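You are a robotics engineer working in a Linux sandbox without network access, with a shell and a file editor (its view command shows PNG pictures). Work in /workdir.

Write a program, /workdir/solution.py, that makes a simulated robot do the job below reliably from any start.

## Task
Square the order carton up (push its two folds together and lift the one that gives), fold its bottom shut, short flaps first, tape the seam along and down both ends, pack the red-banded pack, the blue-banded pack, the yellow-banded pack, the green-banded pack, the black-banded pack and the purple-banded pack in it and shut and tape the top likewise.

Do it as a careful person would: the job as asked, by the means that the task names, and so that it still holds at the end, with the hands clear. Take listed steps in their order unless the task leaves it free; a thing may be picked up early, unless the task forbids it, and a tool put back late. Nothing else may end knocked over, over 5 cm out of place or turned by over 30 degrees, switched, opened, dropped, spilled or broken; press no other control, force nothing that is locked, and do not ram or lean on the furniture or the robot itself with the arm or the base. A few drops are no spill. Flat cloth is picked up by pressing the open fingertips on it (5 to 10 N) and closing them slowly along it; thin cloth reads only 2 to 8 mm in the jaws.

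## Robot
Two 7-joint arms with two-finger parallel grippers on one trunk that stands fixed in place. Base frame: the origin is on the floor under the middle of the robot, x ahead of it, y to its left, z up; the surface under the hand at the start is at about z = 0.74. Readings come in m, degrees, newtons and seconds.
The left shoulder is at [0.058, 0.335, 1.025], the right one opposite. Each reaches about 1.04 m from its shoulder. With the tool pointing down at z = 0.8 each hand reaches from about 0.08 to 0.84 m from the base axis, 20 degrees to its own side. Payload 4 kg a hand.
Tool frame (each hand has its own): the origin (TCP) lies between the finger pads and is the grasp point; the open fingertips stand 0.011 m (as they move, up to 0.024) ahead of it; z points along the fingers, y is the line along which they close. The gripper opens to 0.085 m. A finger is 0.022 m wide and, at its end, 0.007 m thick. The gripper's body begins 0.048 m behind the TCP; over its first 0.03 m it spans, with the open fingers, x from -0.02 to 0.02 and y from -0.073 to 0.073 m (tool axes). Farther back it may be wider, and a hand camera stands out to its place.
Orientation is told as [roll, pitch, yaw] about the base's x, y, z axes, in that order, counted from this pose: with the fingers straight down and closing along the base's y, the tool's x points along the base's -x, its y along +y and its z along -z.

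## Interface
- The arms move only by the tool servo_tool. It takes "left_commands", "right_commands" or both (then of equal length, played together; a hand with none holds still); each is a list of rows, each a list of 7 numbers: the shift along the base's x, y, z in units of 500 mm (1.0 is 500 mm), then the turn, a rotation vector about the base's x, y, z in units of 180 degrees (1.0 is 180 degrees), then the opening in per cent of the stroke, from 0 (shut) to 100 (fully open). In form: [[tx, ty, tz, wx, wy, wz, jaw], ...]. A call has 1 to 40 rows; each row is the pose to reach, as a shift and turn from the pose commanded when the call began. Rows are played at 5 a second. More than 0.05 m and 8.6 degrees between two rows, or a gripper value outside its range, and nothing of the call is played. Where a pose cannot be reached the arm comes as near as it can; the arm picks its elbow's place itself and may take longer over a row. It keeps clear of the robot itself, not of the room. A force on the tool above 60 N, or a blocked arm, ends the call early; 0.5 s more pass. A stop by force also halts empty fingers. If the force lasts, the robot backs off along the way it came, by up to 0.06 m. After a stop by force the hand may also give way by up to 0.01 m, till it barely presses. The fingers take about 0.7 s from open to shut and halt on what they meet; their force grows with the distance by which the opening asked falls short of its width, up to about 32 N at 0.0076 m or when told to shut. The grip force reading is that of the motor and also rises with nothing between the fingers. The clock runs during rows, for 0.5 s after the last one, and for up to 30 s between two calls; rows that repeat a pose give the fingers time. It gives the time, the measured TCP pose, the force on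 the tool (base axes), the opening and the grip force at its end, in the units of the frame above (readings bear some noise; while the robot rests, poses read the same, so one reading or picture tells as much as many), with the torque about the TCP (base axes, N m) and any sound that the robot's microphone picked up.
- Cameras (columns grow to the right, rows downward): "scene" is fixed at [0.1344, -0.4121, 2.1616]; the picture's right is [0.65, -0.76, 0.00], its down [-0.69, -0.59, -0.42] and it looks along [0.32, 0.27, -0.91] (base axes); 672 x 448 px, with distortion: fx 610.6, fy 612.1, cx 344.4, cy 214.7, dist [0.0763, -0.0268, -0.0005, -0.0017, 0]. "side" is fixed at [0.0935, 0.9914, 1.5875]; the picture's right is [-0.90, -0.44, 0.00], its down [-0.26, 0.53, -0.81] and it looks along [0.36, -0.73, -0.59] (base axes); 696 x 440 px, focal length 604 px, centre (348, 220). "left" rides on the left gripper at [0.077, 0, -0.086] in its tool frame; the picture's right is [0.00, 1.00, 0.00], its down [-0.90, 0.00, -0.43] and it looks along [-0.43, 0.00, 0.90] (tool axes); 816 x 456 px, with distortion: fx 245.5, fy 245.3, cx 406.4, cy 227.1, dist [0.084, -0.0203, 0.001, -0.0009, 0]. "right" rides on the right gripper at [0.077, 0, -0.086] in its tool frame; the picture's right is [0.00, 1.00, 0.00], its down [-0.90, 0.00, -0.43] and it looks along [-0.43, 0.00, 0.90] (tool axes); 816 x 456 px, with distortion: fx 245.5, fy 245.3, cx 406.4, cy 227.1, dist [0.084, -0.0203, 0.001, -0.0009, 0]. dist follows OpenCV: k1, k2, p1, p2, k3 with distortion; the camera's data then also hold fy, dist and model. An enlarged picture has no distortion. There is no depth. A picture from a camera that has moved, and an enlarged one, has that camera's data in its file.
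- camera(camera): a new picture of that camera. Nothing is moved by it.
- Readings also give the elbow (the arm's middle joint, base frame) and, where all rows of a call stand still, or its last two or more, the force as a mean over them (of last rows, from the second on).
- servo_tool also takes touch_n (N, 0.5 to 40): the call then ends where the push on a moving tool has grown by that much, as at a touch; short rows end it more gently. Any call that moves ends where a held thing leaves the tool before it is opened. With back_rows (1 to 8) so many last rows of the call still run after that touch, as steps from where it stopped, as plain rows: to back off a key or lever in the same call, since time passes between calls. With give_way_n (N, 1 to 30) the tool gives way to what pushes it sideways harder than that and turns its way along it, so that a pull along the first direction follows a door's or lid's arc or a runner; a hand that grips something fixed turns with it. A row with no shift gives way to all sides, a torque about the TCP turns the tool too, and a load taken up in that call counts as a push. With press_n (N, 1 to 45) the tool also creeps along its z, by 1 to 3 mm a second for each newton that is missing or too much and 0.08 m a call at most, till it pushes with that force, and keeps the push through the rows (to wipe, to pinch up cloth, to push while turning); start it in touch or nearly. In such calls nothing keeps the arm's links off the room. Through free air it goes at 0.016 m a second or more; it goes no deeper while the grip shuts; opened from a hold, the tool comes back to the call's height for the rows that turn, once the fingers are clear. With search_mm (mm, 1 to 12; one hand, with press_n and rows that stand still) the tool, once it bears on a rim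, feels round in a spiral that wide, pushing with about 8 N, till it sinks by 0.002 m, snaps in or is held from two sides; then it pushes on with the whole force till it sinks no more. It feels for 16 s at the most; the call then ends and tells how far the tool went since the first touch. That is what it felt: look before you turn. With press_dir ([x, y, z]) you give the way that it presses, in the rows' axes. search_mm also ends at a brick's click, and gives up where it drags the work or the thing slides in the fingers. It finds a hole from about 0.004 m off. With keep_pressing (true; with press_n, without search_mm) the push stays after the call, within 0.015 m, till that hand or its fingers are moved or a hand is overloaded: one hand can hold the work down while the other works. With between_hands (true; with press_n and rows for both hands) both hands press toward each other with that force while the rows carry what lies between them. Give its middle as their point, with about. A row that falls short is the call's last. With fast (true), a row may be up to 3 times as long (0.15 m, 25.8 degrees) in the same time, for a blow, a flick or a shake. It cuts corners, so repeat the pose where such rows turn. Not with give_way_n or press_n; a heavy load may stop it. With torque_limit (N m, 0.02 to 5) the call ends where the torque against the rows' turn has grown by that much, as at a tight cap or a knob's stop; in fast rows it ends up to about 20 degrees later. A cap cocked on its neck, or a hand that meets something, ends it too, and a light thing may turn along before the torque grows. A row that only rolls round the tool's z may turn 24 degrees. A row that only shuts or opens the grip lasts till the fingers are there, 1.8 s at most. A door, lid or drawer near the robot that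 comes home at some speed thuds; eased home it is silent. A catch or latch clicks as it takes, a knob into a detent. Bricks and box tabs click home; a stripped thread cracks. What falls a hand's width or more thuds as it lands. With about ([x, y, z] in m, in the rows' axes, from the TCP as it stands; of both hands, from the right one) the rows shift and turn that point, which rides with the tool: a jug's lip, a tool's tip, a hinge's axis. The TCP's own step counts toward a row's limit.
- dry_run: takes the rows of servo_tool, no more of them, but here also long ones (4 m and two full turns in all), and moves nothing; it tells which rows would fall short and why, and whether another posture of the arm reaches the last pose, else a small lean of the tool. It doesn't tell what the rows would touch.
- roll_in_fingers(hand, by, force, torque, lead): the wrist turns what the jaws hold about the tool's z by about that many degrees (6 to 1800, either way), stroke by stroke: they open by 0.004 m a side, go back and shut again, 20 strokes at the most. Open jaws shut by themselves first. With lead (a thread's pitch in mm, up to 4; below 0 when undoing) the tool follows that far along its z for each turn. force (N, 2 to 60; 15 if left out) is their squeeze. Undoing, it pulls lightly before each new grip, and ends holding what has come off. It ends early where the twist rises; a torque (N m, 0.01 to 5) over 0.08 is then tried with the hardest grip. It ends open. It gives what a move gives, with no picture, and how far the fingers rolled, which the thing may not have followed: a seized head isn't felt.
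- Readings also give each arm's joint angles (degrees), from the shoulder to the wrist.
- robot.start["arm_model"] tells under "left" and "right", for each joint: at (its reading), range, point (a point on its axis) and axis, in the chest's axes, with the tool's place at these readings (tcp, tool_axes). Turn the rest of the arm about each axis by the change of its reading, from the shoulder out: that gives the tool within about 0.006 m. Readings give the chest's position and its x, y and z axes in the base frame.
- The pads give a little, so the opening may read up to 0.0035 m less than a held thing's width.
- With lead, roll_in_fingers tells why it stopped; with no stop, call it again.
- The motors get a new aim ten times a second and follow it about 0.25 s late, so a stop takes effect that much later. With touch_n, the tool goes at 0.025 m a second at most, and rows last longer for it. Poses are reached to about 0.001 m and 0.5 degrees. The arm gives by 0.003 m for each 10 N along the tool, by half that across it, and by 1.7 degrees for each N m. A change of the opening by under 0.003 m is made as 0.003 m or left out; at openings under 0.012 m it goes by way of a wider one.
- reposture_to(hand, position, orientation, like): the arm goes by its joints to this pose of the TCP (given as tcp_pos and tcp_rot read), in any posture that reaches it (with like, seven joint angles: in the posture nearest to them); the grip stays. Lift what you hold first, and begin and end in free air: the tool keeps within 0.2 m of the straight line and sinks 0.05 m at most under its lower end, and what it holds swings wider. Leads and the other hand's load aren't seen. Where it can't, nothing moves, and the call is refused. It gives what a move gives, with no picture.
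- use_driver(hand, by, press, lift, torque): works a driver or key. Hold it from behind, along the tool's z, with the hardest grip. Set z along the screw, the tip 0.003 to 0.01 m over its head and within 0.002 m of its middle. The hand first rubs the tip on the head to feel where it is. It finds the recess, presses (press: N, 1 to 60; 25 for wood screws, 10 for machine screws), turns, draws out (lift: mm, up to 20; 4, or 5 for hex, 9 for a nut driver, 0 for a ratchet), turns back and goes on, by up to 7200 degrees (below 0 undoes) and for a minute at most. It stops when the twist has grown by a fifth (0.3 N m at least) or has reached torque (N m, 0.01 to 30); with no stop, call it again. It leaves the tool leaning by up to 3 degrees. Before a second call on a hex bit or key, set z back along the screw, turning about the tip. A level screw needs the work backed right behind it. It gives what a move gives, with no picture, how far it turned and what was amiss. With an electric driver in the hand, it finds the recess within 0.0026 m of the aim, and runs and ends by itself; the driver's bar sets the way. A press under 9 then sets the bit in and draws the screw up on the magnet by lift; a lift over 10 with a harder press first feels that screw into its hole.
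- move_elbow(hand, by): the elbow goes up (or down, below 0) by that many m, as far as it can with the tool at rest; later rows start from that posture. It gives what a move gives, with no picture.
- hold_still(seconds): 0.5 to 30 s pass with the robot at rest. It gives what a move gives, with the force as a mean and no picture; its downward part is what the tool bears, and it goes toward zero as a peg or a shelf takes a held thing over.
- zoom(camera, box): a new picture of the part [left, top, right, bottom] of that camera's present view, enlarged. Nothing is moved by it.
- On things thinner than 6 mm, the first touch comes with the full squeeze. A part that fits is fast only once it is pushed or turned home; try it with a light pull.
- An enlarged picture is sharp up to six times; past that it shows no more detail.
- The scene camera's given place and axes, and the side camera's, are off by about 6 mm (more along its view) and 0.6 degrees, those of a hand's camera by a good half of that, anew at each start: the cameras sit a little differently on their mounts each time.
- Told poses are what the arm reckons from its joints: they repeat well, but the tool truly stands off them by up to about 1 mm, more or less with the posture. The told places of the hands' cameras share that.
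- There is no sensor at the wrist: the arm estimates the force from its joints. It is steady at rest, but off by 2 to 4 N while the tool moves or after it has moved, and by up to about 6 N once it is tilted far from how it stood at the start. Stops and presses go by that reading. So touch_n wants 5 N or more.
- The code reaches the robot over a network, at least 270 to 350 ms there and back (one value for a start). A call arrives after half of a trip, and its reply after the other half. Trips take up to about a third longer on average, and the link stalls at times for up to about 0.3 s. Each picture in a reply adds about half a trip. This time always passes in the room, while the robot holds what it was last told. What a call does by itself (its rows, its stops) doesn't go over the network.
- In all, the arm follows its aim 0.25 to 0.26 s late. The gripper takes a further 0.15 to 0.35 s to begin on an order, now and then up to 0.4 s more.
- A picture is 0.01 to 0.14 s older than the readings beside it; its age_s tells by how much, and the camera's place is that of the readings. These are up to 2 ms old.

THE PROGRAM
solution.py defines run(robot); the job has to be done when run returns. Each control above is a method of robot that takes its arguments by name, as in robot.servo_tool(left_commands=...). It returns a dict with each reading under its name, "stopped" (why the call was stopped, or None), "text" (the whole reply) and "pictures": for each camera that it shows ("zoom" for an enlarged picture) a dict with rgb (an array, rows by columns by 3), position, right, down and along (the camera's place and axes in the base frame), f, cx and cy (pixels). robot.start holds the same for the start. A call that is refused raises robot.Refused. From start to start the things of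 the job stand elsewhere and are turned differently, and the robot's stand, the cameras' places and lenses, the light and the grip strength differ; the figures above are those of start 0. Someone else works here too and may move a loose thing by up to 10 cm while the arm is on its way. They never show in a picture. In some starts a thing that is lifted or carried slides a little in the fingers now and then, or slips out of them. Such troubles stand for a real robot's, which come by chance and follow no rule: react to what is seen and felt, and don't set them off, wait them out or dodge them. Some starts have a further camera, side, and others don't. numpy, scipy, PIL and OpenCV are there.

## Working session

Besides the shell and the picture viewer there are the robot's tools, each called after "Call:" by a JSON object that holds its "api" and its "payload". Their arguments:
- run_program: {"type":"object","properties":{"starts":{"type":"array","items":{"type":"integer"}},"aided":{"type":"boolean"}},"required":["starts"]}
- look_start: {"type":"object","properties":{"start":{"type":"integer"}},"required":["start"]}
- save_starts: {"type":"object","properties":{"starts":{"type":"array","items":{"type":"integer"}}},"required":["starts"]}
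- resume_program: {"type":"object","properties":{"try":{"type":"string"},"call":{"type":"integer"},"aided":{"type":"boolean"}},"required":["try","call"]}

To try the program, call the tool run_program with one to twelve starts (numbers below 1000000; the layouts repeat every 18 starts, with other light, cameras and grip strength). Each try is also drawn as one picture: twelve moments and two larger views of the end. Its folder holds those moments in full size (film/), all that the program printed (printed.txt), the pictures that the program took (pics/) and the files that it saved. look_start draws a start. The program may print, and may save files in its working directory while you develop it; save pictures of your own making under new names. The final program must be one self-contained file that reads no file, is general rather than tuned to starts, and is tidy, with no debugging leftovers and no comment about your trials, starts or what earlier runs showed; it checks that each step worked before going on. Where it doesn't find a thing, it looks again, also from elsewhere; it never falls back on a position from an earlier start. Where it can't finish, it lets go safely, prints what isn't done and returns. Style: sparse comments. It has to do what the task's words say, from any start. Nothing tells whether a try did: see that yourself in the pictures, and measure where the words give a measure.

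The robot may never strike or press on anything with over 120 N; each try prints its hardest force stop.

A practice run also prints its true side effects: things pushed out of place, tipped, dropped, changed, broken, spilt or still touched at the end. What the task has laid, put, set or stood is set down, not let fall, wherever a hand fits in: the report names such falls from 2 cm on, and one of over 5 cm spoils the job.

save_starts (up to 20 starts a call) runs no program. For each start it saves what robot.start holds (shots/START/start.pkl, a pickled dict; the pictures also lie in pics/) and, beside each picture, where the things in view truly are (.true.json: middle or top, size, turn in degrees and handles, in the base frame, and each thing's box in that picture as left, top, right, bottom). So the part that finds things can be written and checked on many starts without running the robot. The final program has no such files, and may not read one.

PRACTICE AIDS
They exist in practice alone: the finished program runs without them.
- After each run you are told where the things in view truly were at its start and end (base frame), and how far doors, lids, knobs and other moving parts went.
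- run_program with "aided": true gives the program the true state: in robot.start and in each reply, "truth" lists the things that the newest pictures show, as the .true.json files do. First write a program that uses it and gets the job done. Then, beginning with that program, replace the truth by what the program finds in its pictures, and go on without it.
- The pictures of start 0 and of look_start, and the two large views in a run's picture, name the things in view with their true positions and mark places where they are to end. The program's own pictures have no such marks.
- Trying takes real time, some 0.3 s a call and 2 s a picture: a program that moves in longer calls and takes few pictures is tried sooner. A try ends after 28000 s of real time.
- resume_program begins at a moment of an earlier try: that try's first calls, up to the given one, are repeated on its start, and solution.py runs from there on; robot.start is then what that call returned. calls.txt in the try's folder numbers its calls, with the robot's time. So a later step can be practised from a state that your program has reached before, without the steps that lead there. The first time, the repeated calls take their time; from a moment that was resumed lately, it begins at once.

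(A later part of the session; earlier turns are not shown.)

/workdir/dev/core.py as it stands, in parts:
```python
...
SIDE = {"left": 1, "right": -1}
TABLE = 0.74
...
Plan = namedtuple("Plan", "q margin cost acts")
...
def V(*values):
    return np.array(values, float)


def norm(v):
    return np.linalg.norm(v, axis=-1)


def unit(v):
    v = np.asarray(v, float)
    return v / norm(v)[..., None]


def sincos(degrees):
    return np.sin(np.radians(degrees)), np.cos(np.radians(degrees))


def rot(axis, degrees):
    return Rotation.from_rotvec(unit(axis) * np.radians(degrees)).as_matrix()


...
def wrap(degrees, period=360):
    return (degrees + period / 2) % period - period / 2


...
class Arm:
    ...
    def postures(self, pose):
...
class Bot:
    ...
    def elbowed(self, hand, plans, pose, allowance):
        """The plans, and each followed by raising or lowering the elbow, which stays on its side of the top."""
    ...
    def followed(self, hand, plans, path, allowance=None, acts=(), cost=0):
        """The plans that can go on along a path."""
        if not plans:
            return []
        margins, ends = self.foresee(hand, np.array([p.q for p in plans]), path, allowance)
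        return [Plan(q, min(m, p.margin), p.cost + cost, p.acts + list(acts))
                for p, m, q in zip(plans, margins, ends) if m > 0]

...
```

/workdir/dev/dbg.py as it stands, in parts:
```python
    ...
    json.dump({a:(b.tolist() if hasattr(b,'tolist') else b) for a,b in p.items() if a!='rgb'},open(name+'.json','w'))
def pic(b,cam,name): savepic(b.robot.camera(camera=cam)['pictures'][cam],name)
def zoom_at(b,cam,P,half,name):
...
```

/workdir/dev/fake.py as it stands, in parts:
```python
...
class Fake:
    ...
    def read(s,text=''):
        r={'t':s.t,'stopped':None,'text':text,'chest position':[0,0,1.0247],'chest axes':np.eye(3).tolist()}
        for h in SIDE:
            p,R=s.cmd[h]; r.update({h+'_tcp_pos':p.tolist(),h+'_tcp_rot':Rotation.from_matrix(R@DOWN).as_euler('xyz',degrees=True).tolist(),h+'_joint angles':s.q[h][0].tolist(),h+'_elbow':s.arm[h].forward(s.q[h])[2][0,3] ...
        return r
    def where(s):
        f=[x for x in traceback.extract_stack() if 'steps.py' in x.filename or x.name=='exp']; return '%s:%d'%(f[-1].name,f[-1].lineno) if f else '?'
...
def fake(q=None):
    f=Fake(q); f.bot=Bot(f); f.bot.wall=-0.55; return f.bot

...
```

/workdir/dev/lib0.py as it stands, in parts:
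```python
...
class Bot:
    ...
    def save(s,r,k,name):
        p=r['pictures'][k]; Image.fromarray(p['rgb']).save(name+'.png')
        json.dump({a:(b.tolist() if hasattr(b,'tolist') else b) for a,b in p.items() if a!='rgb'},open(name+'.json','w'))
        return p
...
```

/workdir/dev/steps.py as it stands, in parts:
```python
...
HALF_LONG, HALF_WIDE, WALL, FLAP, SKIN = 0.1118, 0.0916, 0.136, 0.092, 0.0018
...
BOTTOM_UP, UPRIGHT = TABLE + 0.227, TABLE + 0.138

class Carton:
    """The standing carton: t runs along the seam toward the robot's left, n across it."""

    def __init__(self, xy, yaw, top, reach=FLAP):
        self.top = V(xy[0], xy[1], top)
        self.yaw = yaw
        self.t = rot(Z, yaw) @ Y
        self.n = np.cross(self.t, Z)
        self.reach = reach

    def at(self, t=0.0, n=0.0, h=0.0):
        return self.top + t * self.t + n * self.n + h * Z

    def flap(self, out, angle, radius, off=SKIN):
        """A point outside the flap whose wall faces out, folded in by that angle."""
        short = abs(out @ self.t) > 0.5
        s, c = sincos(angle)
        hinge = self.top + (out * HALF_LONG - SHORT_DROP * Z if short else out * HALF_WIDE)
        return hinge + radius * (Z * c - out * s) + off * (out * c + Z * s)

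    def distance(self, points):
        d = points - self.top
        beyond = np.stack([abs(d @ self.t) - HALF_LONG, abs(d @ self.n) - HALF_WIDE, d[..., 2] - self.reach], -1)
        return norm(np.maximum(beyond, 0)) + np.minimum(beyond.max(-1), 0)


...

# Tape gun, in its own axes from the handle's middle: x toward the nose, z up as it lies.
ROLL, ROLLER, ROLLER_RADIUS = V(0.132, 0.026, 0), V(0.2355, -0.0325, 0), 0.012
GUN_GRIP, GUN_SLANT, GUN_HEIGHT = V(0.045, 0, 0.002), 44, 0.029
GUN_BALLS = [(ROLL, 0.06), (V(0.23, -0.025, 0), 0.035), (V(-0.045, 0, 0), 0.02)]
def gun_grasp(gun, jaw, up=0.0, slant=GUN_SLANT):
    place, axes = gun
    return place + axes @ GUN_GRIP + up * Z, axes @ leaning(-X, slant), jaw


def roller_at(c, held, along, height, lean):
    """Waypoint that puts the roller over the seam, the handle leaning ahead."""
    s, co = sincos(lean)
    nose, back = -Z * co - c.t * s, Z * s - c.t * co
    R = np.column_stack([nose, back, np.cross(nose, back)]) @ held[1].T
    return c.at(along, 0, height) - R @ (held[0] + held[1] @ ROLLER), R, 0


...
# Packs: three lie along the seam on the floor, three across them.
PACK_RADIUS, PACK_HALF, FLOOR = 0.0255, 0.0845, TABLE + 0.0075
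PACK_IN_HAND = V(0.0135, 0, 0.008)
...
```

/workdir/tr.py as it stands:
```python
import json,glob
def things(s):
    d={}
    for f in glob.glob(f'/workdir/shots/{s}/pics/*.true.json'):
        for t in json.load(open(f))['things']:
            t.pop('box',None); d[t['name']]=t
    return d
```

View /workdir/pics/m.png

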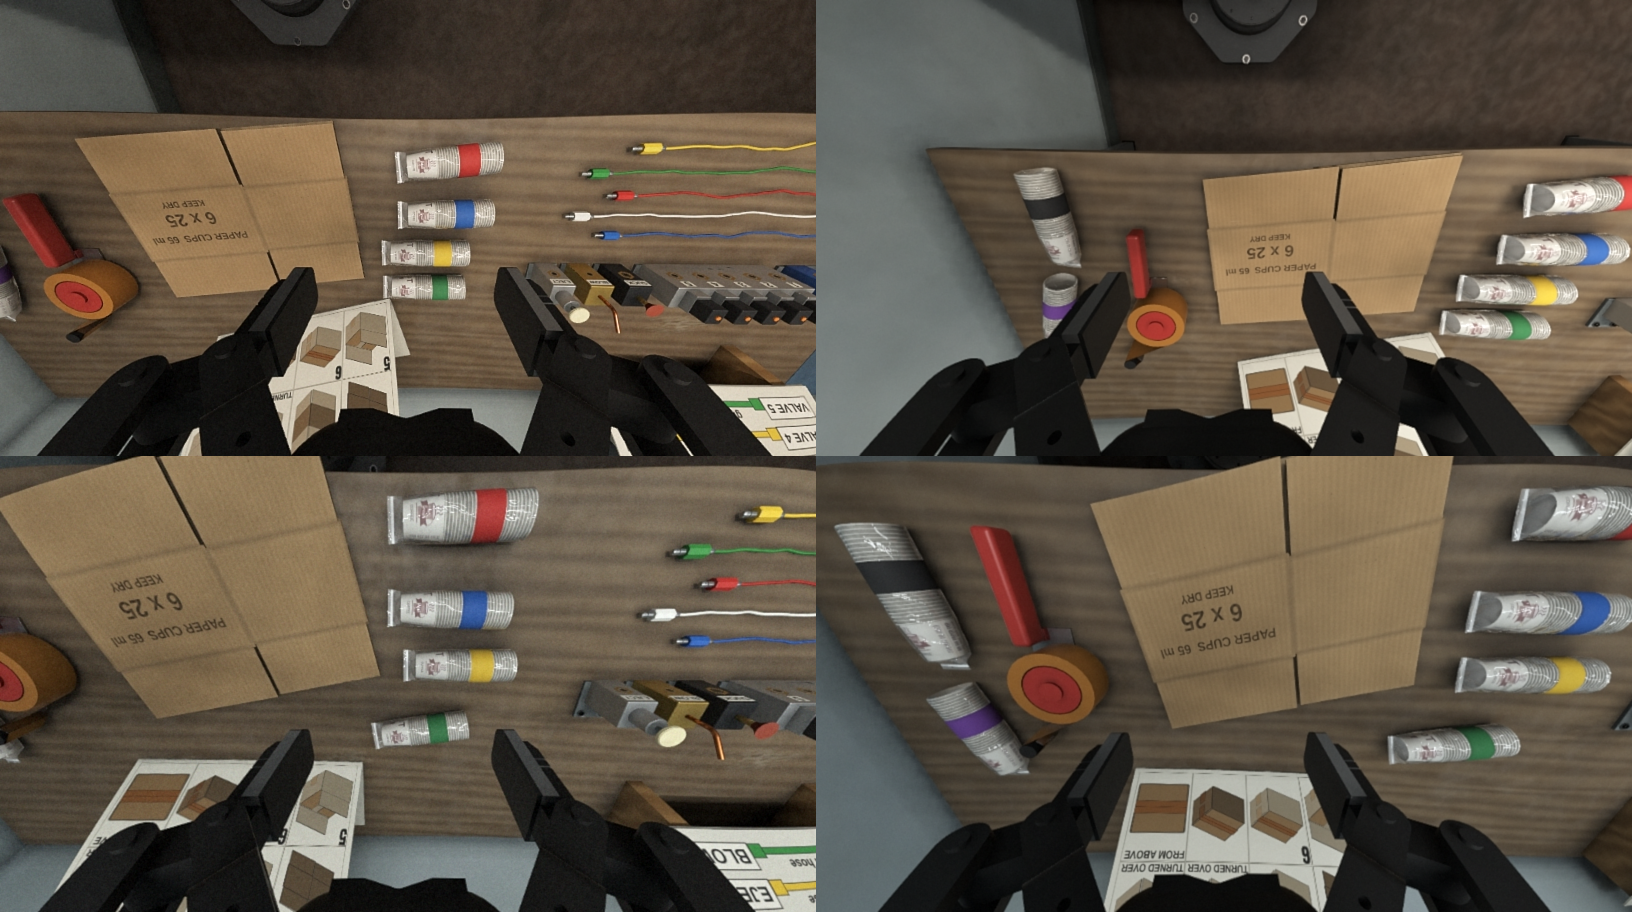

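```bash
cd /workdir; python3 - <<'E'
from tr import things
import pickle,cv2
print(cv2.__version__,hasattr(cv2,'SIFT_create'))
for s in range(6,18):
    T=things(s); d=pickle.load(open(f'shots/{s}/start.pkl','rb'))
    f=lambda t:'%.2f,%.2f,%d'%(*t['centre'][:2],t['yaw']) if t else '-'
    g=[k for k in T if 'gun' in k]
    print(s,'C',f(T['order carton']),'G %s %.2f,%.2f,%d'%(g[0][:4],*T[g[0]]['handles'][0][:2],T[g[0]]['yaw']) if g else 'nogun',*[f(T.get(k+'-banded pack')) for k in 'red blue yellow green black purple'.split()],'side' in d['pictures'])
E
cat > dev/see.py <<'E'


class View:
    """A picture with its camera, corrected by a small shift and turn in the camera's own axes."""

    def __init__(self, picture, fix=np.zeros(6)):
        self.picture = picture
        self.rgb = picture["rgb"].astype(np.float32)
        self.K = np.array([[picture["f"], 0, picture["cx"]], [0, picture.get("fy", picture["f"]), picture["cy"]], [0, 0, 1]])
        self.dist = V(*picture.get("dist", [0] * 5))
        self.told = V(*picture["position"]), np.array([picture[k] for k in ("right", "down", "along")], float).T
        self.place, self.axes = self.corrected(fix)

    def corrected(self, fix):
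        place, axes = self.told
        return place + axes @ fix[:3], axes @ Rotation.from_rotvec(fix[3:]).as_matrix()

    def project(self, points):
        d = (points - self.place) @ self.axes
        x, y = np.moveaxis(np.clip(d[..., :2] / np.maximum(d[..., 2:], 1e-6), -1.7, 1.7), -1, 0)
        k1, k2, p1, p2, k3 = self.dist
        r2 = np.minimum(x * x + y * y, 3.6)
        gain = 1 + r2 * (k1 + r2 * (k2 + r2 * k3)) + 2 * p1 * y + 2 * p2 * x
        return np.stack([x * gain + p2 * r2, y * gain + p1 * r2], -1) * self.K.diagonal()[:2] + self.K[:2, 2]

    def rays(self, pixels):
        """Directions in the camera's axes."""
        flat = cv2.undistortPointsIter(np.array(pixels, float).reshape(-1, 1, 2), self.K, self.dist, None, None,
                                       (cv2.TERM_CRITERIA_COUNT, 30, 0))[:, 0]
        return unit(np.c_[flat, np.ones(len(flat))])

    def on_level(self, pixels, z):
        rays = self.rays(pixels) @ self.axes.T
        return self.place + rays * (z - self.place[2]) / np.minimum(rays[:, 2:], -1e-3)

    def sample(self, points, image=None):
        """The picture's values at a grid of points, nan outside it."""
        return cv2.remap(self.rgb if image is None else image, self.project(points).astype(np.float32), None,
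                         cv2.INTER_LINEAR, borderValue=[np.nan] * 3)


def grid(middle, u, v, half, step):
    a, b = (np.arange(-round(h / step), round(h / step) + 1) * step for h in half)
    return middle + a[:, None, None] * u + b[:, None] * v
E
cat > dev/sh.py <<'E'
for f in ('core','see','steps'): exec(compile(open(f'/workdir/dev/{f}.py').read(),f'/workdir/dev/{f}.py','exec'))
import pickle,sys,json,glob
sys.path.insert(0,'/workdir')
from tr import things
from PIL import Image
np.set_printoptions(precision=3,suppress=True,linewidth=200)
def shot(s): return pickle.load(open(f'/workdir/shots/{s}/start.pkl','rb'))
def tile(ims,cols,name='m'):
    ims=[np.nan_to_num(i).clip(0,255).astype(np.uint8) for i in ims]; ims=[np.dstack([i]*3) if i.ndim==2 else i for i in ims]
    h=max(i.shape[0] for i in ims); w=max(i.shape[1] for i in ims); W=np.zeros((h*-(-len(ims)//cols),w*cols,3),np.uint8)
    for k,i in enumerate(ims): W[k//cols*h:k//cols*h+i.shape[0],k%cols*w:k%cols*w+i.shape[1]]=i
    Image.fromarray(W).save(f'/workdir/pics/{name}.png')
def loadpic(f):
    d=json.load(open(f[:-4]+'.json')); d['rgb']=np.array(Image.open(f).convert('RGB')); return d
E
python3 - <<'E'
exec(open('/workdir/dev/sh.py').read())
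ims=[]
for s in range(18):
    P=shot(s)['pictures']; G=grid(V(0.68,-0.05,0.745),-X,-Y,(0.42,0.68),0.0035)
    L,R=View(P['left']).sample(G),View(P['right']).sample(G)
    ok=lambda I:np.nan_to_num(I).max(2)>45
    useL=(ok(L)&((G[...,1]>0)|~ok(R)))
    I=np.where(useL[...,None],L,R).astype(np.float32).copy()
    I=np.nan_to_num(I).astype(np.uint8); cv2.putText(I,str(s),(3,15),0,0.5,(255,255,0)); 
    cv2.circle(I,(int((0.63-0.02)/0.0035),int((1.1-0.58)/0.0035)),42,(0,255,255))
    ims.append(I)
tile(ims,4)
E
```

```text
4.12.0 True
6 C 0.54,0.10,-85 nogun 0.40,0.36,6 0.49,0.33,0 0.57,0.32,2 0.71,0.31,-2 0.47,-0.50,95 0.76,-0.47,72 True
7 C 0.68,0.19,-105 nogun 0.55,0.46,10 0.64,0.43,0 0.72,0.47,1 0.82,0.46,-1 0.60,-0.37,96 0.90,-0.38,58 True
8 C 0.57,0.00,-66 G red  0.52,-0.36,-2 0.46,0.28,2 0.54,0.28,0 0.63,0.32,1 0.77,0.16,-16 0.52,-0.53,109 0.75,-0.55,113 True
9 C 0.62,0.09,-88 G red  0.52,-0.29,-7 0.44,0.28,-1 0.53,0.32,0 0.61,0.33,-1 0.82,0.29,-24 0.50,-0.48,103 0.85,-0.45,110 True
10 C 0.64,0.14,-86 G red  0.54,-0.24,-14 0.50,0.33,8 0.59,0.39,2 0.68,0.38,0 0.85,0.37,-24 0.56,-0.43,68 0.77,-0.43,71 True
11 C 0.59,0.03,-79 G red  0.54,-0.37,4 0.50,0.30,5 0.59,0.28,0 0.68,0.28,0 0.77,0.24,-4 0.58,-0.51,116 0.81,-0.52,80 True
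12 C 0.59,0.12,-90 G red  0.50,-0.29,0 0.46,0.38,0 0.54,0.38,0 0.63,0.38,0 0.71,0.38,0 0.51,-0.41,90 0.72,-0.41,90 True
13 C 0.58,0.17,-92 G red  0.45,-0.24,0 0.41,0.43,0 0.49,0.43,0 0.58,0.43,0 0.66,0.43,0 0.47,-0.36,90 0.68,-0.36,90 True
14 C 0.42,0.11,-79 nogun 0.33,0.36,1 0.44,0.35,-2 0.53,0.38,0 0.65,0.32,9 0.43,-0.43,95 0.63,-0.42,103 True
15 C 0.64,-0.01,-91 nogun 0.51,0.26,1 0.59,0.29,-2 0.68,0.28,0 0.78,0.23,15 0.55,-0.53,93 0.82,-0.55,84 True
16 C 0.57,0.05,-93 G red  0.49,-0.34,1 0.39,0.34,-2 0.49,0.27,1 0.57,0.30,-4 0.76,0.29,-26 0.47,-0.45,101 0.73,-0.49,85 True
17 C 0.63,0.05,-100 nogun 0.50,0.36,-5 0.59,0.33,0 0.68,0.30,-1 0.80,0.35,5 0.57,-0.48,105 0.76,-0.48,102 True
```

View /workdir/pics/m.png

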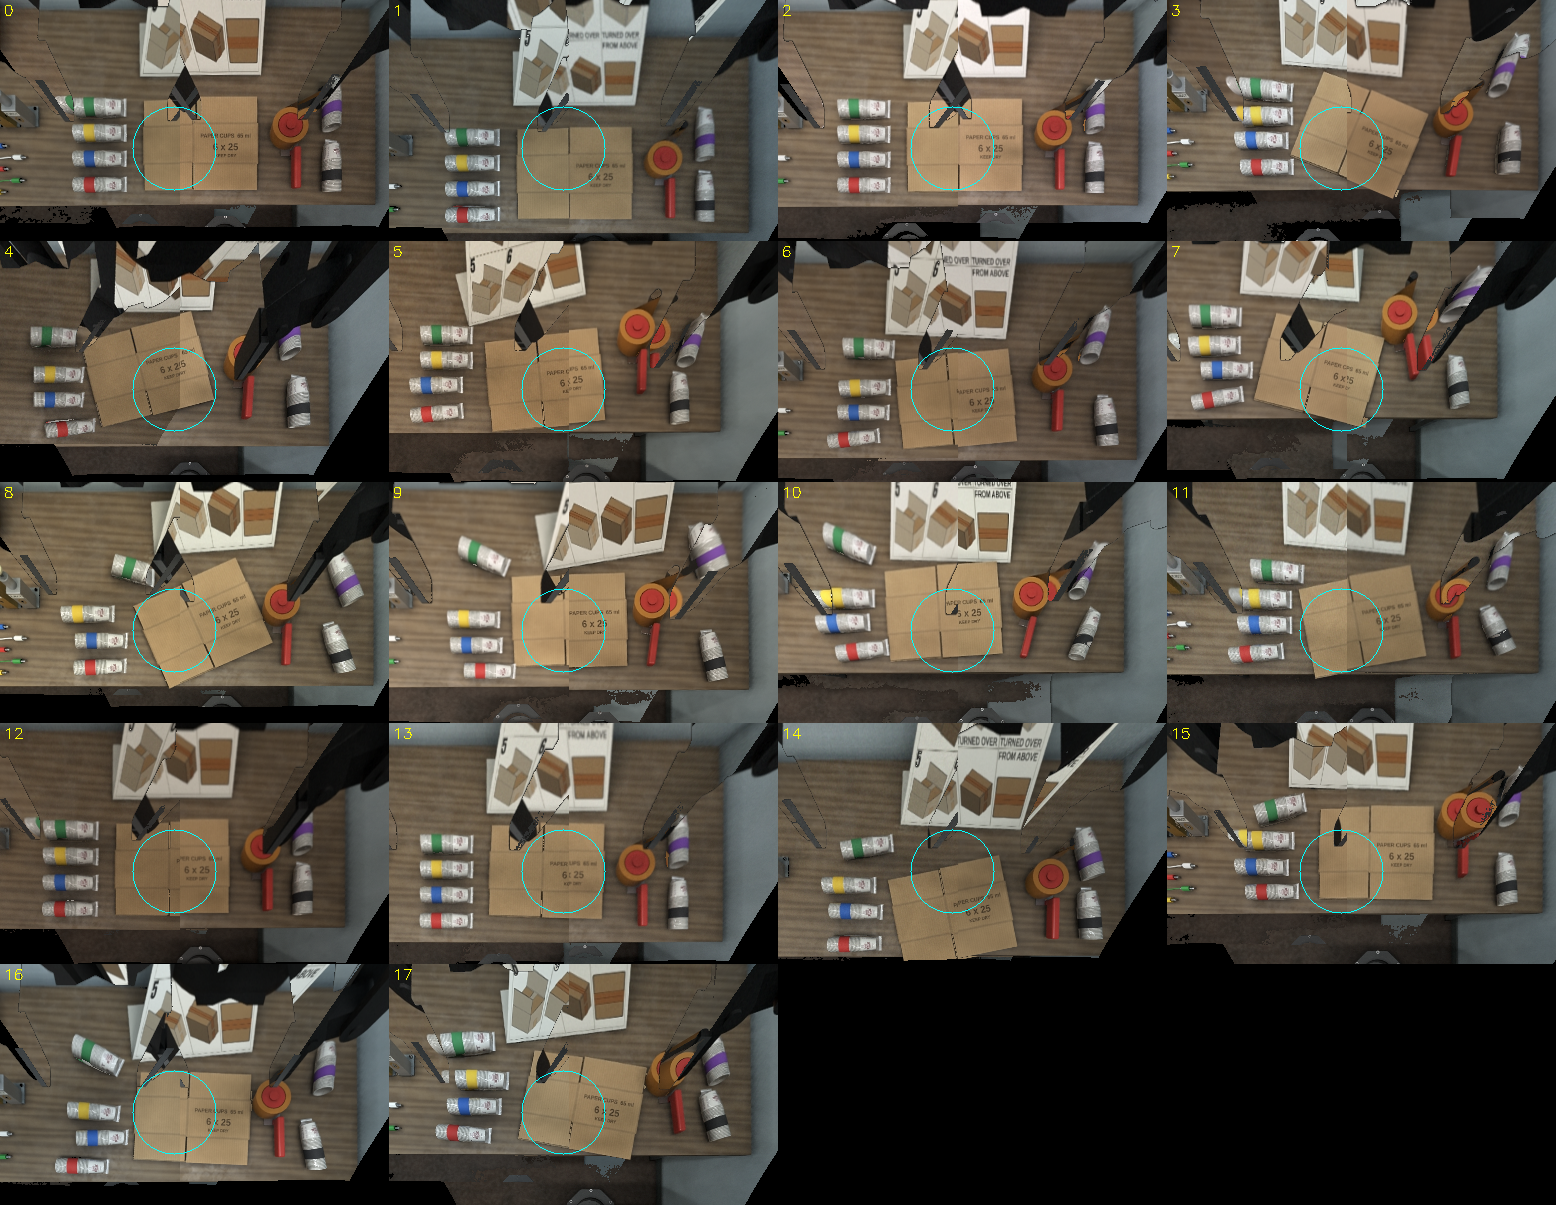

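```bash
cd /workdir; python3 - <<'E'
exec(open('/workdir/dev/sh.py').read())
P=shot(0)['pictures']; v=View(P['scene'])
b=v.on_level([(357,140)],0.74)[0]; print(b)
for z in (0.95,1.0,1.02,1.05): print(v.on_level([(397,38),(548,135)],z))
E
cat > dev/t5.py <<'E'
exec(open('/workdir/dev/fake.py').read())
b=fake(); b.wall=-0.52
gun=(V(0.5,-0.392,0.769),np.eye(3)); p,R,_=gun_grasp(gun,0); held=(R.T@(gun[0]-p),R.T@gun[1])
def strokes(c,near):
    end, top, tab = HALF_LONG + SKIN + ROLLER_RADIUS, SKIN + ROLLER_RADIUS, 0.064
    first = [(-end - 0.025, 0.03, near), (-end - 0.02, -tab, near), (-end + 0.012, -tab, near), (-end + 0.012, -0.002, near),
             (-end + 0.011, top - 0.007, near+6), (-end + 0.022, top - 0.005, near+15), (0, top - 0.005, 15)]
    second = [first[-1],(0.05, top - 0.006, 35), (end - 0.022, top - 0.007, 50), (end - 0.010, top - 0.008, 55),
              (end - 0.014, -0.002, 57), (end - 0.014, -tab, 57),(end - 0.01, -tab, 34)]
    return [[roller_at(c, held, *w) for w in s] for s in (first, second)]
def score(c,near):
    A,B=strokes(c,near); h='right'
    plans=[Plan(q,99,0,[]) for q in b.arm[h].postures(A[0])]
    plans=b.followed(h,b.elbowed(h,b.followed(h,plans,A),A[-1],None),B)
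    return int(max([p.margin for p in plans],default=0))
for top in (BOTTOM_UP,UPRIGHT):
  for y in (-0.03,0.03,0.09,0.15):
    print(top,y,' | '.join('x%.2f '%x+' '.join('%d/%d'%(score(Carton((x,y),yaw,top),-3),score(Carton((x,y),yaw,top),-20)) for yaw in (20,35,50,65)) for x in (0.50,0.54,0.58,0.62)),flush=True)
E
time python3 dev/t5.py
```

```text
[0.823 0.127 0.74 ]
[[ 1.013  0.16   0.95 ]
 [ 1.015 -0.28   0.95 ]]
[[ 0.976  0.136  1.   ]
 [ 0.979 -0.286  1.   ]]
[[ 0.962  0.127  1.02 ]
 [ 0.964 -0.288  1.02 ]]
[[ 0.94   0.113  1.05 ]
 [ 0.942 -0.291  1.05 ]]
0.967 -0.03 x0.50 8/11 25/25 3/3 0/0 | x0.54 12/12 26/26 29/23 12/0 | x0.58 14/14 28/25 31/31 16/0 | x0.62 15/10 31/24 32/0 0/0
0.967 0.03 x0.50 0/0 16/16 29/21 0/0 | x0.54 0/0 17/17 31/30 2/0 | x0.58 0/0 19/16 33/33 31/0 | x0.62 0/0 21/21 34/0 0/0
0.967 0.09 x0.50 0/0 7/7 23/23 0/0 | x0.54 0/0 7/7 25/25 21/0 | x0.58 0/0 8/8 26/26 29/0 | x0.62 0/0 10/10 28/0 0/0
0.967 0.15 x0.50 0/0 0/0 16/15 27/0 | x0.54 0/0 0/0 16/16 33/0 | x0.58 0/0 0/0 17/17 0/0 | x0.62 0/0 0/0 18/0 0/0
0.878 -0.03 x0.50 6/0 15/15 0/0 0/0 | x0.54 8/2 14/0 3/0 12/12 | x0.58 11/1 7/0 30/7 23/0 | x0.62 13/0 12/0 32/30 28/0
0.878 0.03 x0.50 0/0 8/0 1/0 0/0 | x0.54 0/0 10/0 10/0 2/2 | x0.58 0/0 13/0 24/12 28/0 | x0.62 0/0 16/0 29/29 31/0
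0.878 0.09 x0.50 0/0 1/0 14/0 0/0 | x0.54 0/0 3/0 15/3 21/21 | x0.58 0/0 5/0 17/17 29/0 | x0.62 0/0 7/0 21/21 31/0
0.878 0.15 x0.50 0/0 0/0 8/7 18/18 | x0.54 0/0 0/0 8/8 21/0 | x0.58 0/0 0/0 10/10 23/0 | x0.62 0/0 0/0 13/13 0/0
real	0m36.996s
user	0m37.128s
sys	0m0.064s
```

```bash
cd /workdir; python3 - <<'E'
exec(open('/workdir/dev/sh.py').read())
COL='red blue yellow green black purple'.split()
acc={k:[] for k in COL}; cols={k:[] for k in COL+['white','kraft','table','handle','hub','roll']}; G=[];G2=[]
for s in range(18):
    P=shot(s)['pictures']; T=things(s)
    for i,k in enumerate(COL):
        v=View(P['left' if i<4 else 'right']); t=T[k+'-banded pack']; c=V(*t['centre'][:2],0.765); a=rot(Z,t['yaw'])@-Y
        d=v.place-c; d=unit(d-a*(d@a)); ang=np.arange(-90,91,6)
        pts=c+np.arange(-0.11,0.1101,0.001)[None,:,None]*a+0.0255*np.array([rot(a,x)@d for x in ang])[:,None]
        I=v.sample(pts); acc[k].append(I); cols[k].append(np.nanmedian(I[8:23,80:100].reshape(-1,3),0))
        if i in(0,4): cols['white'].append(np.nanmedian(I[8:23,35:60].reshape(-1,3),0)); cols['table'].append(np.nanmedian(v.sample(grid(c-0.13*a*(i==0)-0.07*Y*(i==4)-0.025*Z,X,Y,(0.02,0.01),0.002)).reshape(-1,3),0))
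    t=T['order carton']; cols['kraft'].append(np.nanmedian(View(P['left']).sample(grid(V(*t['centre']),X,Y,(0.05,0.05),0.003)).reshape(-1,3),0))
    if 'red tape gun' in T:
        t=T['red tape gun']; A=rot(Z,t['yaw']); h=V(*t['handles'][0]); v=View(P['right'])
        G.append(v.sample(grid(h+A@V(0.09,0.01,0.029),-A[:,1],A[:,0],(0.09,0.18),0.0008)))
        G2.append(View(P['left']).sample(grid(h+A@V(0.0,0.01,0.0),-Z,A[:,0],(0.04,0.1),0.0005)))
        for k,p in (('handle',V(0,0,0.015)),('hub',V(.132,.026,.029)),('roll',V(.132,.072,.029))): cols[k].append(v.sample((h+A@p)[None,None])[0,0])
for k,c in cols.items():
    H=cv2.cvtColor(np.nan_to_num(np.array(c,np.float32))[None]/255,cv2.COLOR_RGB2HSV)[0]; H[:,0]=wrap(H[:,0]-120)+120
    print(k,*[np.percentile(H[:,j],(10,50,90)).round(2) for j in range(3)])
ims=[cv2.resize(np.nanmedian(acc[k],0),None,fx=2,fy=1.3) for k in COL]
r=np.nanmedian(acc['red']+acc['blue'],0)[15]; print('band',[(i-110) for i in range(221) if r[i,1]<85])
tile([np.vstack(ims),np.nanmedian(G,0),np.nanmedian(G2,0)],3)
E
```

```text
red [0.79 2.29 4.12] [0.54 0.62 0.65] [0.59 0.69 0.78]
blue [216.39 217.79 219.17] [0.52 0.6  0.65] [0.57 0.66 0.74]
yellow [46.69 49.5  52.58] [0.49 0.61 0.66] [0.64 0.78 0.87]
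green [129.35 135.73 142.59] [0.36 0.43 0.47] [0.43 0.52 0.59]
black [  5.58 190.31 207.04] [0.02 0.04 0.08] [0.18 0.18 0.28]
purple [200.97 268.36 275.23] [0.11 0.45 0.49] [0.07 0.47 0.56]
white [ 31.3   48.8  158.37] [0.03 0.05 0.1 ] [0.55 0.62 0.74]
kraft [32.94 34.69 37.68] [0.33 0.39 0.43] [0.54 0.6  0.7 ]
table [30.76 33.94 39.27] [0.2  0.27 0.33] [0.28 0.38 0.51]
handle [2.25 2.82 3.6 ] [0.65 0.68 0.7 ] [0.53 0.6  0.69]
hub [ 2.12  3.3  34.68] [0.32 0.68 0.71] [0.14 0.54 0.69]
roll [28.99 30.96 32.12] [0.66 0.68 0.7 ] [0.5  0.57 0.7 ]
band [-39, -38, -37, -36, -35, -34, -33, -32, -31, -30, -29, -28]
```

View /workdir/pics/m.png

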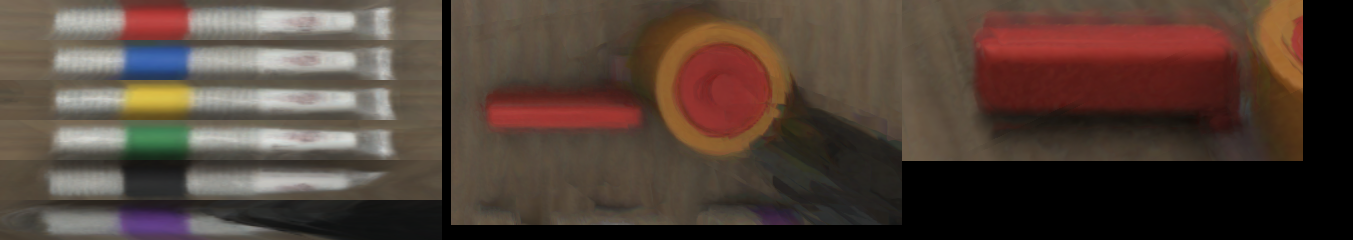

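```bash
cd /workdir
cat > dev/see.py <<'E'


# Carton: half spans to the walls' mid-planes, wall height, flap length, half the board.
HALF_LONG, HALF_WIDE, WALL, FLAP, SKIN = 0.1118, 0.0916, 0.136, 0.092, 0.0018
SHORT_DROP = 0.004
BOTTOM_UP, UPRIGHT = TABLE + 0.227, TABLE + 0.138
HALF_TUBE, HALF_FLAT = WALL / 2 + FLAP, 0.2

# Pack, along its axis from its middle toward the film's tail.
PACKS = ("red", "blue", "yellow", "green", "black", "purple")
PACK_RADIUS, PACK_HALF, BAND = 0.0255, 0.0845, (-0.0485, -0.016)

# Tape gun, in its own axes from the handle's middle: x toward the nose, z up as it lies.
ROLL, ROLLER, ROLLER_RADIUS, HUB_RADIUS = V(0.132, 0.026, 0), V(0.2355, -0.0325, 0), 0.012, 0.037
GUN_HEIGHT = 0.029

EYE = V(0.077, 0, -0.086)
FINGER_OUTLINE = V((0.31, 0.1), (0.53, 0.1), (0.85, 0.42), (1.2, 0.44), (1.7, 1), (0, 1), (0, 0.66), (0.47, 0.66), (0.31, 0.32))
# Hue, its tolerance and the least saturation.
HUES = {"red": (2, 16, 0.3), "blue": (218, 22, 0.3), "yellow": (53, 14, 0.3), "green": (136, 35, 0.15),
        "purple": (272, 25, 0.2), "orange": (30, 16, 0.48)}

Fit = namedtuple("Fit", "place yaw skew score")


def ramp(values, zero, one):
    return np.clip((values - zero) / (one - zero), 0, 1)


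class View:
    """A picture with its camera, which fix shifts and turns a little in its own axes."""

    def __init__(self, picture, fix=np.zeros(6), gain=1 / 255):
        self.K = V((picture["f"], 0, picture["cx"]), (0, picture.get("fy", picture["f"]), picture["cy"]), (0, 0, 1))
        self.dist = V(*picture.get("dist", [0] * 5))
        self.told = V(*picture["position"]), V(*(picture[k] for k in ("right", "down", "along"))).T
        self.correct(fix)
        self.rgb = cv2.GaussianBlur((picture["rgb"] * gain).astype(np.float32), (0, 0), 0.7)
        self.hidden = np.zeros(self.rgb.shape[:2], np.uint8)
        self.maps = {}

    def correct(self, fix):
        place, axes = self.told
        self.place, self.axes = place + axes @ fix[:3], axes @ Rotation.from_rotvec(fix[3:]).as_matrix()

    def without_fingers(self):
        for side in (1, -1):
            cv2.fillPoly(self.hidden, [np.int32(FINGER_OUTLINE * (side, 1) * self.K[0, 0] + self.K[:2, 2])], 1)
        return self

    def project(self, points):
        d = (points - self.place) @ self.axes
        x, y = np.moveaxis(np.clip(d[..., :2] / np.maximum(d[..., 2:], 1e-6), -1.8, 1.8), -1, 0)
        k1, k2, p1, p2, k3 = self.dist
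        r2 = np.minimum(x * x + y * y, 3.6)
        gain = 1 + r2 * (k1 + r2 * (k2 + r2 * k3)) + 2 * p1 * y + 2 * p2 * x
        return np.stack([x * gain + p2 * r2, y * gain + p1 * r2], -1) * self.K.diagonal()[:2] + self.K[:2, 2]

    def rays(self, pixels):
        """Directions in the camera's axes."""
        flat = cv2.undistortPointsIter(np.array(pixels, float).reshape(-1, 1, 2), self.K, self.dist, None, None,
                                       (cv2.TERM_CRITERIA_COUNT, 30, 0))[:, 0]
        return unit(np.c_[flat, np.ones(len(flat))])

    def layer(self, name):
        hue, saturation, value = cv2.split(cv2.cvtColor(self.rgb, cv2.COLOR_RGB2HSV))
        if name in HUES:
            middle, tolerance, least = HUES[name]
            return (ramp(abs(wrap(hue - middle)), tolerance, tolerance - 8) * ramp(saturation, least, least + 0.2)
                    * ramp(value, 0.08, 0.16))
        if name == "white":
            return ramp(saturation, 0.22, 0.12) * ramp(value, 0.26, 0.4)
        if name == "black":
            return ramp(saturation, 0.26, 0.16) * ramp(value, 0.38, 0.28)
        red, green, blue = cv2.split(np.log(self.rgb + 0.03))
        return {"warmth": red - blue, "tone": np.dstack([green, 2 * (red - blue)]), "rgb": self.rgb.copy()}[name]

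    def sample(self, name, points):
        """A layer's values at a grid of points; nan where the picture does not show them."""
        if name not in self.maps:
            self.maps[name] = self.layer(name)
            self.maps[name][self.hidden > 0] = np.nan
        return cv2.remap(self.maps[name], self.project(points).astype(np.float32), None, cv2.INTER_LINEAR,
                         borderValue=[np.nan] * 3)


def grid(middle, u, v, half, step):
    a, b = (np.arange(-round(h / step), round(h / step) + 1) * step for h in half)
    return middle + a[:, None, None] * u + b[:, None] * v


def box_outline(eye, low, high, count):
    """Points on the outline of a box that is seen from above, and their outward normals."""
    points, normals = [], []
    for axis in (0, 1):
        for sign, corner in ((-1, low), (1, high)):
            p = np.tile(np.linspace(low, high, count + 2)[1:-1], (len(eye), 1, 1))
            p[..., axis] = corner[axis]
            p[..., 2] = np.where(sign * (eye[:, axis] - corner[axis]) > 0, low[2], high[2])[:, None]
            points.append(p)
            normals += [sign * np.eye(3)[axis]] * count
    return np.concatenate(points, 1), np.array(normals)


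def carton_outline(half_x, half_y, height):
    return lambda eye, count: [("tone", *box_outline(eye, V(-half_x, -half_y, -height), V(half_x, half_y, 0), 2 * count))]


def gun_outline(eye, count):
    s, c = sincos(np.arange(4 * count)[:, None] * 90 / count)
    out = c * X + s * Y
    hub = ROLL + GUN_HEIGHT * Z + HUB_RADIUS * out
    return [("red", hub, out), ("orange", hub, -out),
            ("red", *box_outline(eye, V(-0.059, -0.0105, -0.016), V(0.063, 0.0105, 0.018), count))]


def pack_outline(colour):
    def outline(eye, count):
        up = unit(eye * V(0, 1, 1))[:, None]
        side, steps = np.cross(up, X), np.linspace(-1, 1, count)[:, None]
        s, c = sincos(45 * steps)
        arc = PACK_RADIUS * (c * up + s * side)
        edges = [(colour, arc + BAND[0] * X, -X), (colour, arc + BAND[1] * X, X)]
        for sign in (1, -1):
            ribs = np.where(steps < 0, -0.056 + 0.024 * steps, -0.01 + 0.028 * steps) * X
            cup = (0.045 + 0.015 * steps) * X + sign * (0.0205 - 0.002 * steps) * side
            edges += [("white", ribs + sign * PACK_RADIUS * side, sign * side), ("white", cup, sign * side)]
        return edges + edges[:2]
    return outline


def leaflet_outline(eye, count):
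    steps = np.linspace(-1, 1, 3 * count)[:, None]
    slope = (1.1 + steps) * V(0.03, 0, 0.06)
    return [("white", 0.19 * steps * Y, -X), ("white", slope + 0.208 * Y, Y), ("white", slope - 0.208 * Y, -Y)]


def agreement(view, outline, poses, z, gap):
    """How sharply the picture changes across the outline, 0 to 1, for poses (x, y, yaw, skew)."""
    (s, c), (s2, c2) = sincos(poses[:, 2:3] + poses[:, 3:]), sincos(poses[:, 2:3])
    axes = np.stack([c * X + s * Y, c2 * Y - s2 * X, 0 * c + Z], 1)
    places = np.c_[poses[:, :2], np.full(len(poses), z)][:, None]
    scores = []
    for layer, points, normals in outline(((view.place - places) * axes).sum(2), 4 if gap > 0.006 else 16):
        inner, outer = (view.sample(layer, places + (points + g * normals) @ axes) for g in (-gap, gap))
        change = np.tanh(2 * norm(inner - outer)) if layer == "tone" else inner - outer
        scores.append(np.nansum(change, 1) / np.maximum(np.isfinite(change).sum(1), change.shape[1] / 2))
    return np.mean(scores, 0)


def locate(view, outline, near, spread, yaws, seed=None, skews=False):
    """The pose of a thing within the spread of a place; a seed (colour, point of the thing) narrows the search."""
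    places = grid(near, X, Y, np.broadcast_to(spread, 2), 0.01)
    anchor = 0 * X
    if seed:
        anchor = seed[1]
        places = places[view.sample(seed[0], places + anchor * Z) > 0.6]
    poses = np.vstack([np.c_[(p - rot(Z, yaw) @ anchor)[:, :2], np.tile((yaw, 0), (len(p), 1))]
                       for yaw in yaws for p in [places.reshape(-1, 3)]])
    if not len(poses):
        return Fit(near, 0, 0, 0)
    scores = np.concatenate([agreement(view, outline, part, near[2], 0.01)
                             for part in np.array_split(poses, len(poses) // 4000 + 1)])
    moves = np.unique((np.indices((3,) * 4).reshape(4, -1).T - 1) * V(1, 1, 500, 500 * skews), axis=0)
    fits = []
    for _ in range(3):
        pose = poses[scores.argmax()]
        scores[(norm(poses[:, :2] - pose[:2]) < 0.015) & (abs(wrap(poses[:, 2] - pose[2])) < 20)] = -1
        for gap in np.repeat((0.008, 0.005, 0.003, 0.002), 4):
            near_by = np.vstack([pose + gap * f * moves for f in (0.5, 0.12)])
            pose = near_by[agreement(view, outline, near_by, near[2], gap).argmax()]
        fits.append(Fit(V(*pose[:2], near[2]), *pose[2:], agreement(view, outline, pose[None], near[2], 0.004)[0]))
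    return max(fits, key=lambda fit: fit.score)


def locate_gun(view, near, spread):
    return locate(view, gun_outline, V(*near[:2], TABLE + GUN_HEIGHT), spread, range(-180, 180, 5), ("red", ROLL + GUN_HEIGHT * Z))


def locate_pack(view, colour, near, spread, z=TABLE + PACK_RADIUS):
    return locate(view, pack_outline(colour), V(*near[:2], z), spread, range(-180, 180, 12), (colour, V(np.mean(BAND), 0, 0.02)))


def table_edges(views):
    """The x of the table's front edge and the y of its right edge, where a wall stands."""
    def strongest(points, across):
        change = [norm(v.sample("tone", points + 0.008 * across) - v.sample("tone", points - 0.008 * across)) for v in views]
        return np.median(np.nan_to_num(np.fmax(*change)), 1).argmax()

    points = grid(V(0.4, 0, TABLE), X, Y, (0.2, 0.5), 0.005)
    front = points[strongest(points, X), 0, 0]
    points = grid(V(front + 0.17, -0.62, TABLE), Y, X, (0.22, 0.15), 0.005)
    warm = np.nan_to_num(views[1].sample("warmth", points)) > 0.1
    return front, points[(warm.mean(1) > 0.3).argmax(), 0, 1]
E
python3 - <<'E'
s=open('/workdir/dev/steps.py').read()
s=s[s.index('class Carton:')-2:]
s=s.replace('''# Tape gun, in its own axes from the handle's middle: x toward the nose, z up as it lies.
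ROLL, ROLLER, ROLLER_RADIUS = V(0.132, 0.026, 0), V(0.2355, -0.0325, 0), 0.012
GUN_GRIP, GUN_SLANT, GUN_HEIGHT = V(0.045, 0, 0.002), 44, 0.029''','GUN_GRIP, GUN_SLANT = V(0.045, 0, 0.002), 44')
s=s.replace('PACK_RADIUS, PACK_HALF, FLOOR = 0.0255, 0.0845, TABLE + 0.0075','FLOOR = TABLE + 0.006')
open('/workdir/dev/steps.py','w').write(s)
E
cat > dev/p1.py <<'E'
exec(open('/workdir/dev/sh.py').read())
import time
def white_gain(picture):
    rgb=picture['rgb'].reshape(-1,3).astype(float); low=rgb.min(1)
    return 0.75/np.median(rgb[low>=np.percentile(low,98.5)],0)
for s in map(int,sys.argv[1:]):
    P=shot(s)['pictures']; T=things(s); t0=time.time()
    vs=[View(P[h],gain=white_gain(P[h])).without_fingers() for h in SIDE]
    e,w=table_edges(vs); mid=V(e+0.22,w+0.62,0)
    out='%2d e%.3f w%.3f'%(s,e,w)
    best=lambda f: max((f(v) for v in vs),key=lambda f:f.score)
    def err(f,p,yaw): return ' %d,%d(%d)'%(1000*norm(f.place[:2]-p[:2]),wrap(f.yaw-yaw),100*f.score)
    f=best(lambda v:locate(v,leaflet_outline,V(e+0.43,mid[1],TABLE),(0.1,0.2),range(-20,21,4))); out+=' L%.2f,%.2f,%d(%d)'%(*f.place[:2],f.yaw,100*f.score)
    f=best(lambda v:locate(v,carton_outline(HALF_TUBE,HALF_FLAT,0),V(*mid[:2],0.75),0.16,range(-36,37,3))); t=T['order carton']
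    out+=' C'+err(f,V(*t['centre'])+rot(Z,t['yaw'])@X*0.09,t['yaw']+90)
    f=best(lambda v:locate_gun(v,mid,(0.35,0.65))); t=T.get('red tape gun')
    out+=' G'+(err(f,V(*t['handles'][0]),t['yaw']) if t else ' [%.2f %.2f %d](%d)'%(*f.place[:2],f.yaw,100*f.score))+' P'
    for k in PACKS:
        f=best(lambda v:locate_pack(v,k,mid,(0.3,0.62))); t=T[k+'-banded pack']; out+=err(f,V(*t['centre']),t['yaw']-90)
    print(out,'%.0fs'%(time.time()-t0),flush=True)
E
export OMP_NUM_THREADS=1; (python3 dev/p1.py 0 1 2 3 4 5 6 7 8 > /tmp/a) & python3 dev/p1.py 9 10 11 12 13 14 15 16 17 > /tmp/b; wait; cat /tmp/a /tmp/b
```

```text
 0 e0.380 w-0.685 L0.84,-0.08,0(66) C 2,0(74) G 2,0(83) P 3,0(85) 2,0(92) 2,-1(85) 2,1(87) 4,-1(87) 64,-177(22) 2s
 1 e0.280 w-0.630 L0.73,-0.02,0(65) C 3,0(74) G 5,1(83) P 8,0(88) 4,0(90) 4,0(89) 8,0(87) 1,-1(88) 3,-1(77) 2s
 2 e0.380 w-0.635 L0.83,-0.03,0(66) C 5,0(70) G 8,0(79) P 6,0(85) 7,0(86) 5,0(90) 7,1(88) 5,-1(89) 68,-177(39) 2s
 3 e0.435 w-0.670 L0.86,0.02,-4(65) C 9,0(71) G 3,1(67) P 4,0(90) 3,-1(89) 4,0(86) 4,1(91) 4,-1(78) 12,-1(72) 2s
 4 e0.380 w-0.525 L0.86,0.09,0(48) C 4,0(62) G 722,-137(20) P 5,0(91) 3,0(92) 4,0(86) 6,0(88) 5,-1(79) 491,-5(0) 2s
 5 e0.435 w-0.530 L0.87,0.14,14(53) C 5,0(72) G 8,0(72) P 4,0(94) 6,0(89) 5,0(85) 6,1(87) 2,-1(88) 61,-76(10) 2s
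 6 e0.335 w-0.625 L0.77,0.04,-1(66) C 1,0(72) G [0.52 -0.38 31](73) P 4,0(89) 3,0(95) 1,0(84) 2,1(90) 2,0(87) 68,-173(33) 2s
 7 e0.480 w-0.530 L0.91,0.17,-3(59) C 6,0(77) G [0.66 -0.22 9](73) P 6,0(83) 5,1(92) 5,1(86) 5,0(89) 1,-1(79) 3,-2(55) 2s
 8 e0.385 w-0.680 L0.86,-0.12,4(66) C 0,-1(70) G 3,0(74) P 1,0(79) 1,0(90) 2,0(88) 1,0(69) 2,0(89) 62,179(63) 2s
 9 e0.380 w-0.630 L0.83,-0.13,9(66) C 8,0(76) G 14,0(79) P 2,0(80) 2,1(85) 3,0(88) 2,0(90) 9,0(92) 10,-3(86) 2s
10 e0.435 w-0.580 L0.83,0.02,0(64) C 3,0(68) G 4,0(76) P 1,-1(90) 4,0(83) 3,2(81) 2,1(81) 1,0(92) 3,-3(72) 2s
11 e0.430 w-0.675 L0.87,0.02,-6(65) C 4,0(75) G 7,3(73) P 5,0(85) 4,0(89) 5,0(81) 2,-1(95) 2,-1(85) 8,0(76) 2s
12 e0.380 w-0.580 L0.84,0.02,0(65) C 1,0(68) G 103,143(20) P 5,0(83) 3,0(89) 2,-2(83) 1,0(89) 2,0(87) 466,0(0) 2s
13 e0.330 w-0.540 L0.79,0.07,0(65) C 3,0(68) G 2,0(85) P 0,1(78) 2,0(86) 1,-1(84) 1,0(90) 7,0(93) 59,179(41) 2s
14 e0.290 w-0.590 L0.74,0.09,-2(54) C 7,0(71) G [0.41 -0.31 0](84) P 3,0(86) 2,0(92) 1,0(88) 2,0(91) 12,4(81) 7,-1(81) 2s
15 e0.435 w-0.685 L0.88,-0.01,-1(65) C 7,0(72) G [0.65 -0.46 37](73) P 5,0(89) 5,0(88) 1,1(80) 3,3(87) 7,0(85) 511,6(0) 2s
16 e0.340 w-0.625 L0.79,-0.04,3(63) C 2,0(79) G 7,1(76) P 1,1(80) 1,0(90) 1,0(87) 2,0(93) 2,0(91) 9,-1(74) 2s
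17 e0.430 w-0.640 L0.85,0.00,7(65) C 6,-1(76) G [0.75 -0.43 109](41) P 1,0(86) 1,0(88) 1,0(85) 2,1(89) 9,0(84) 2,7(38) 2s
```

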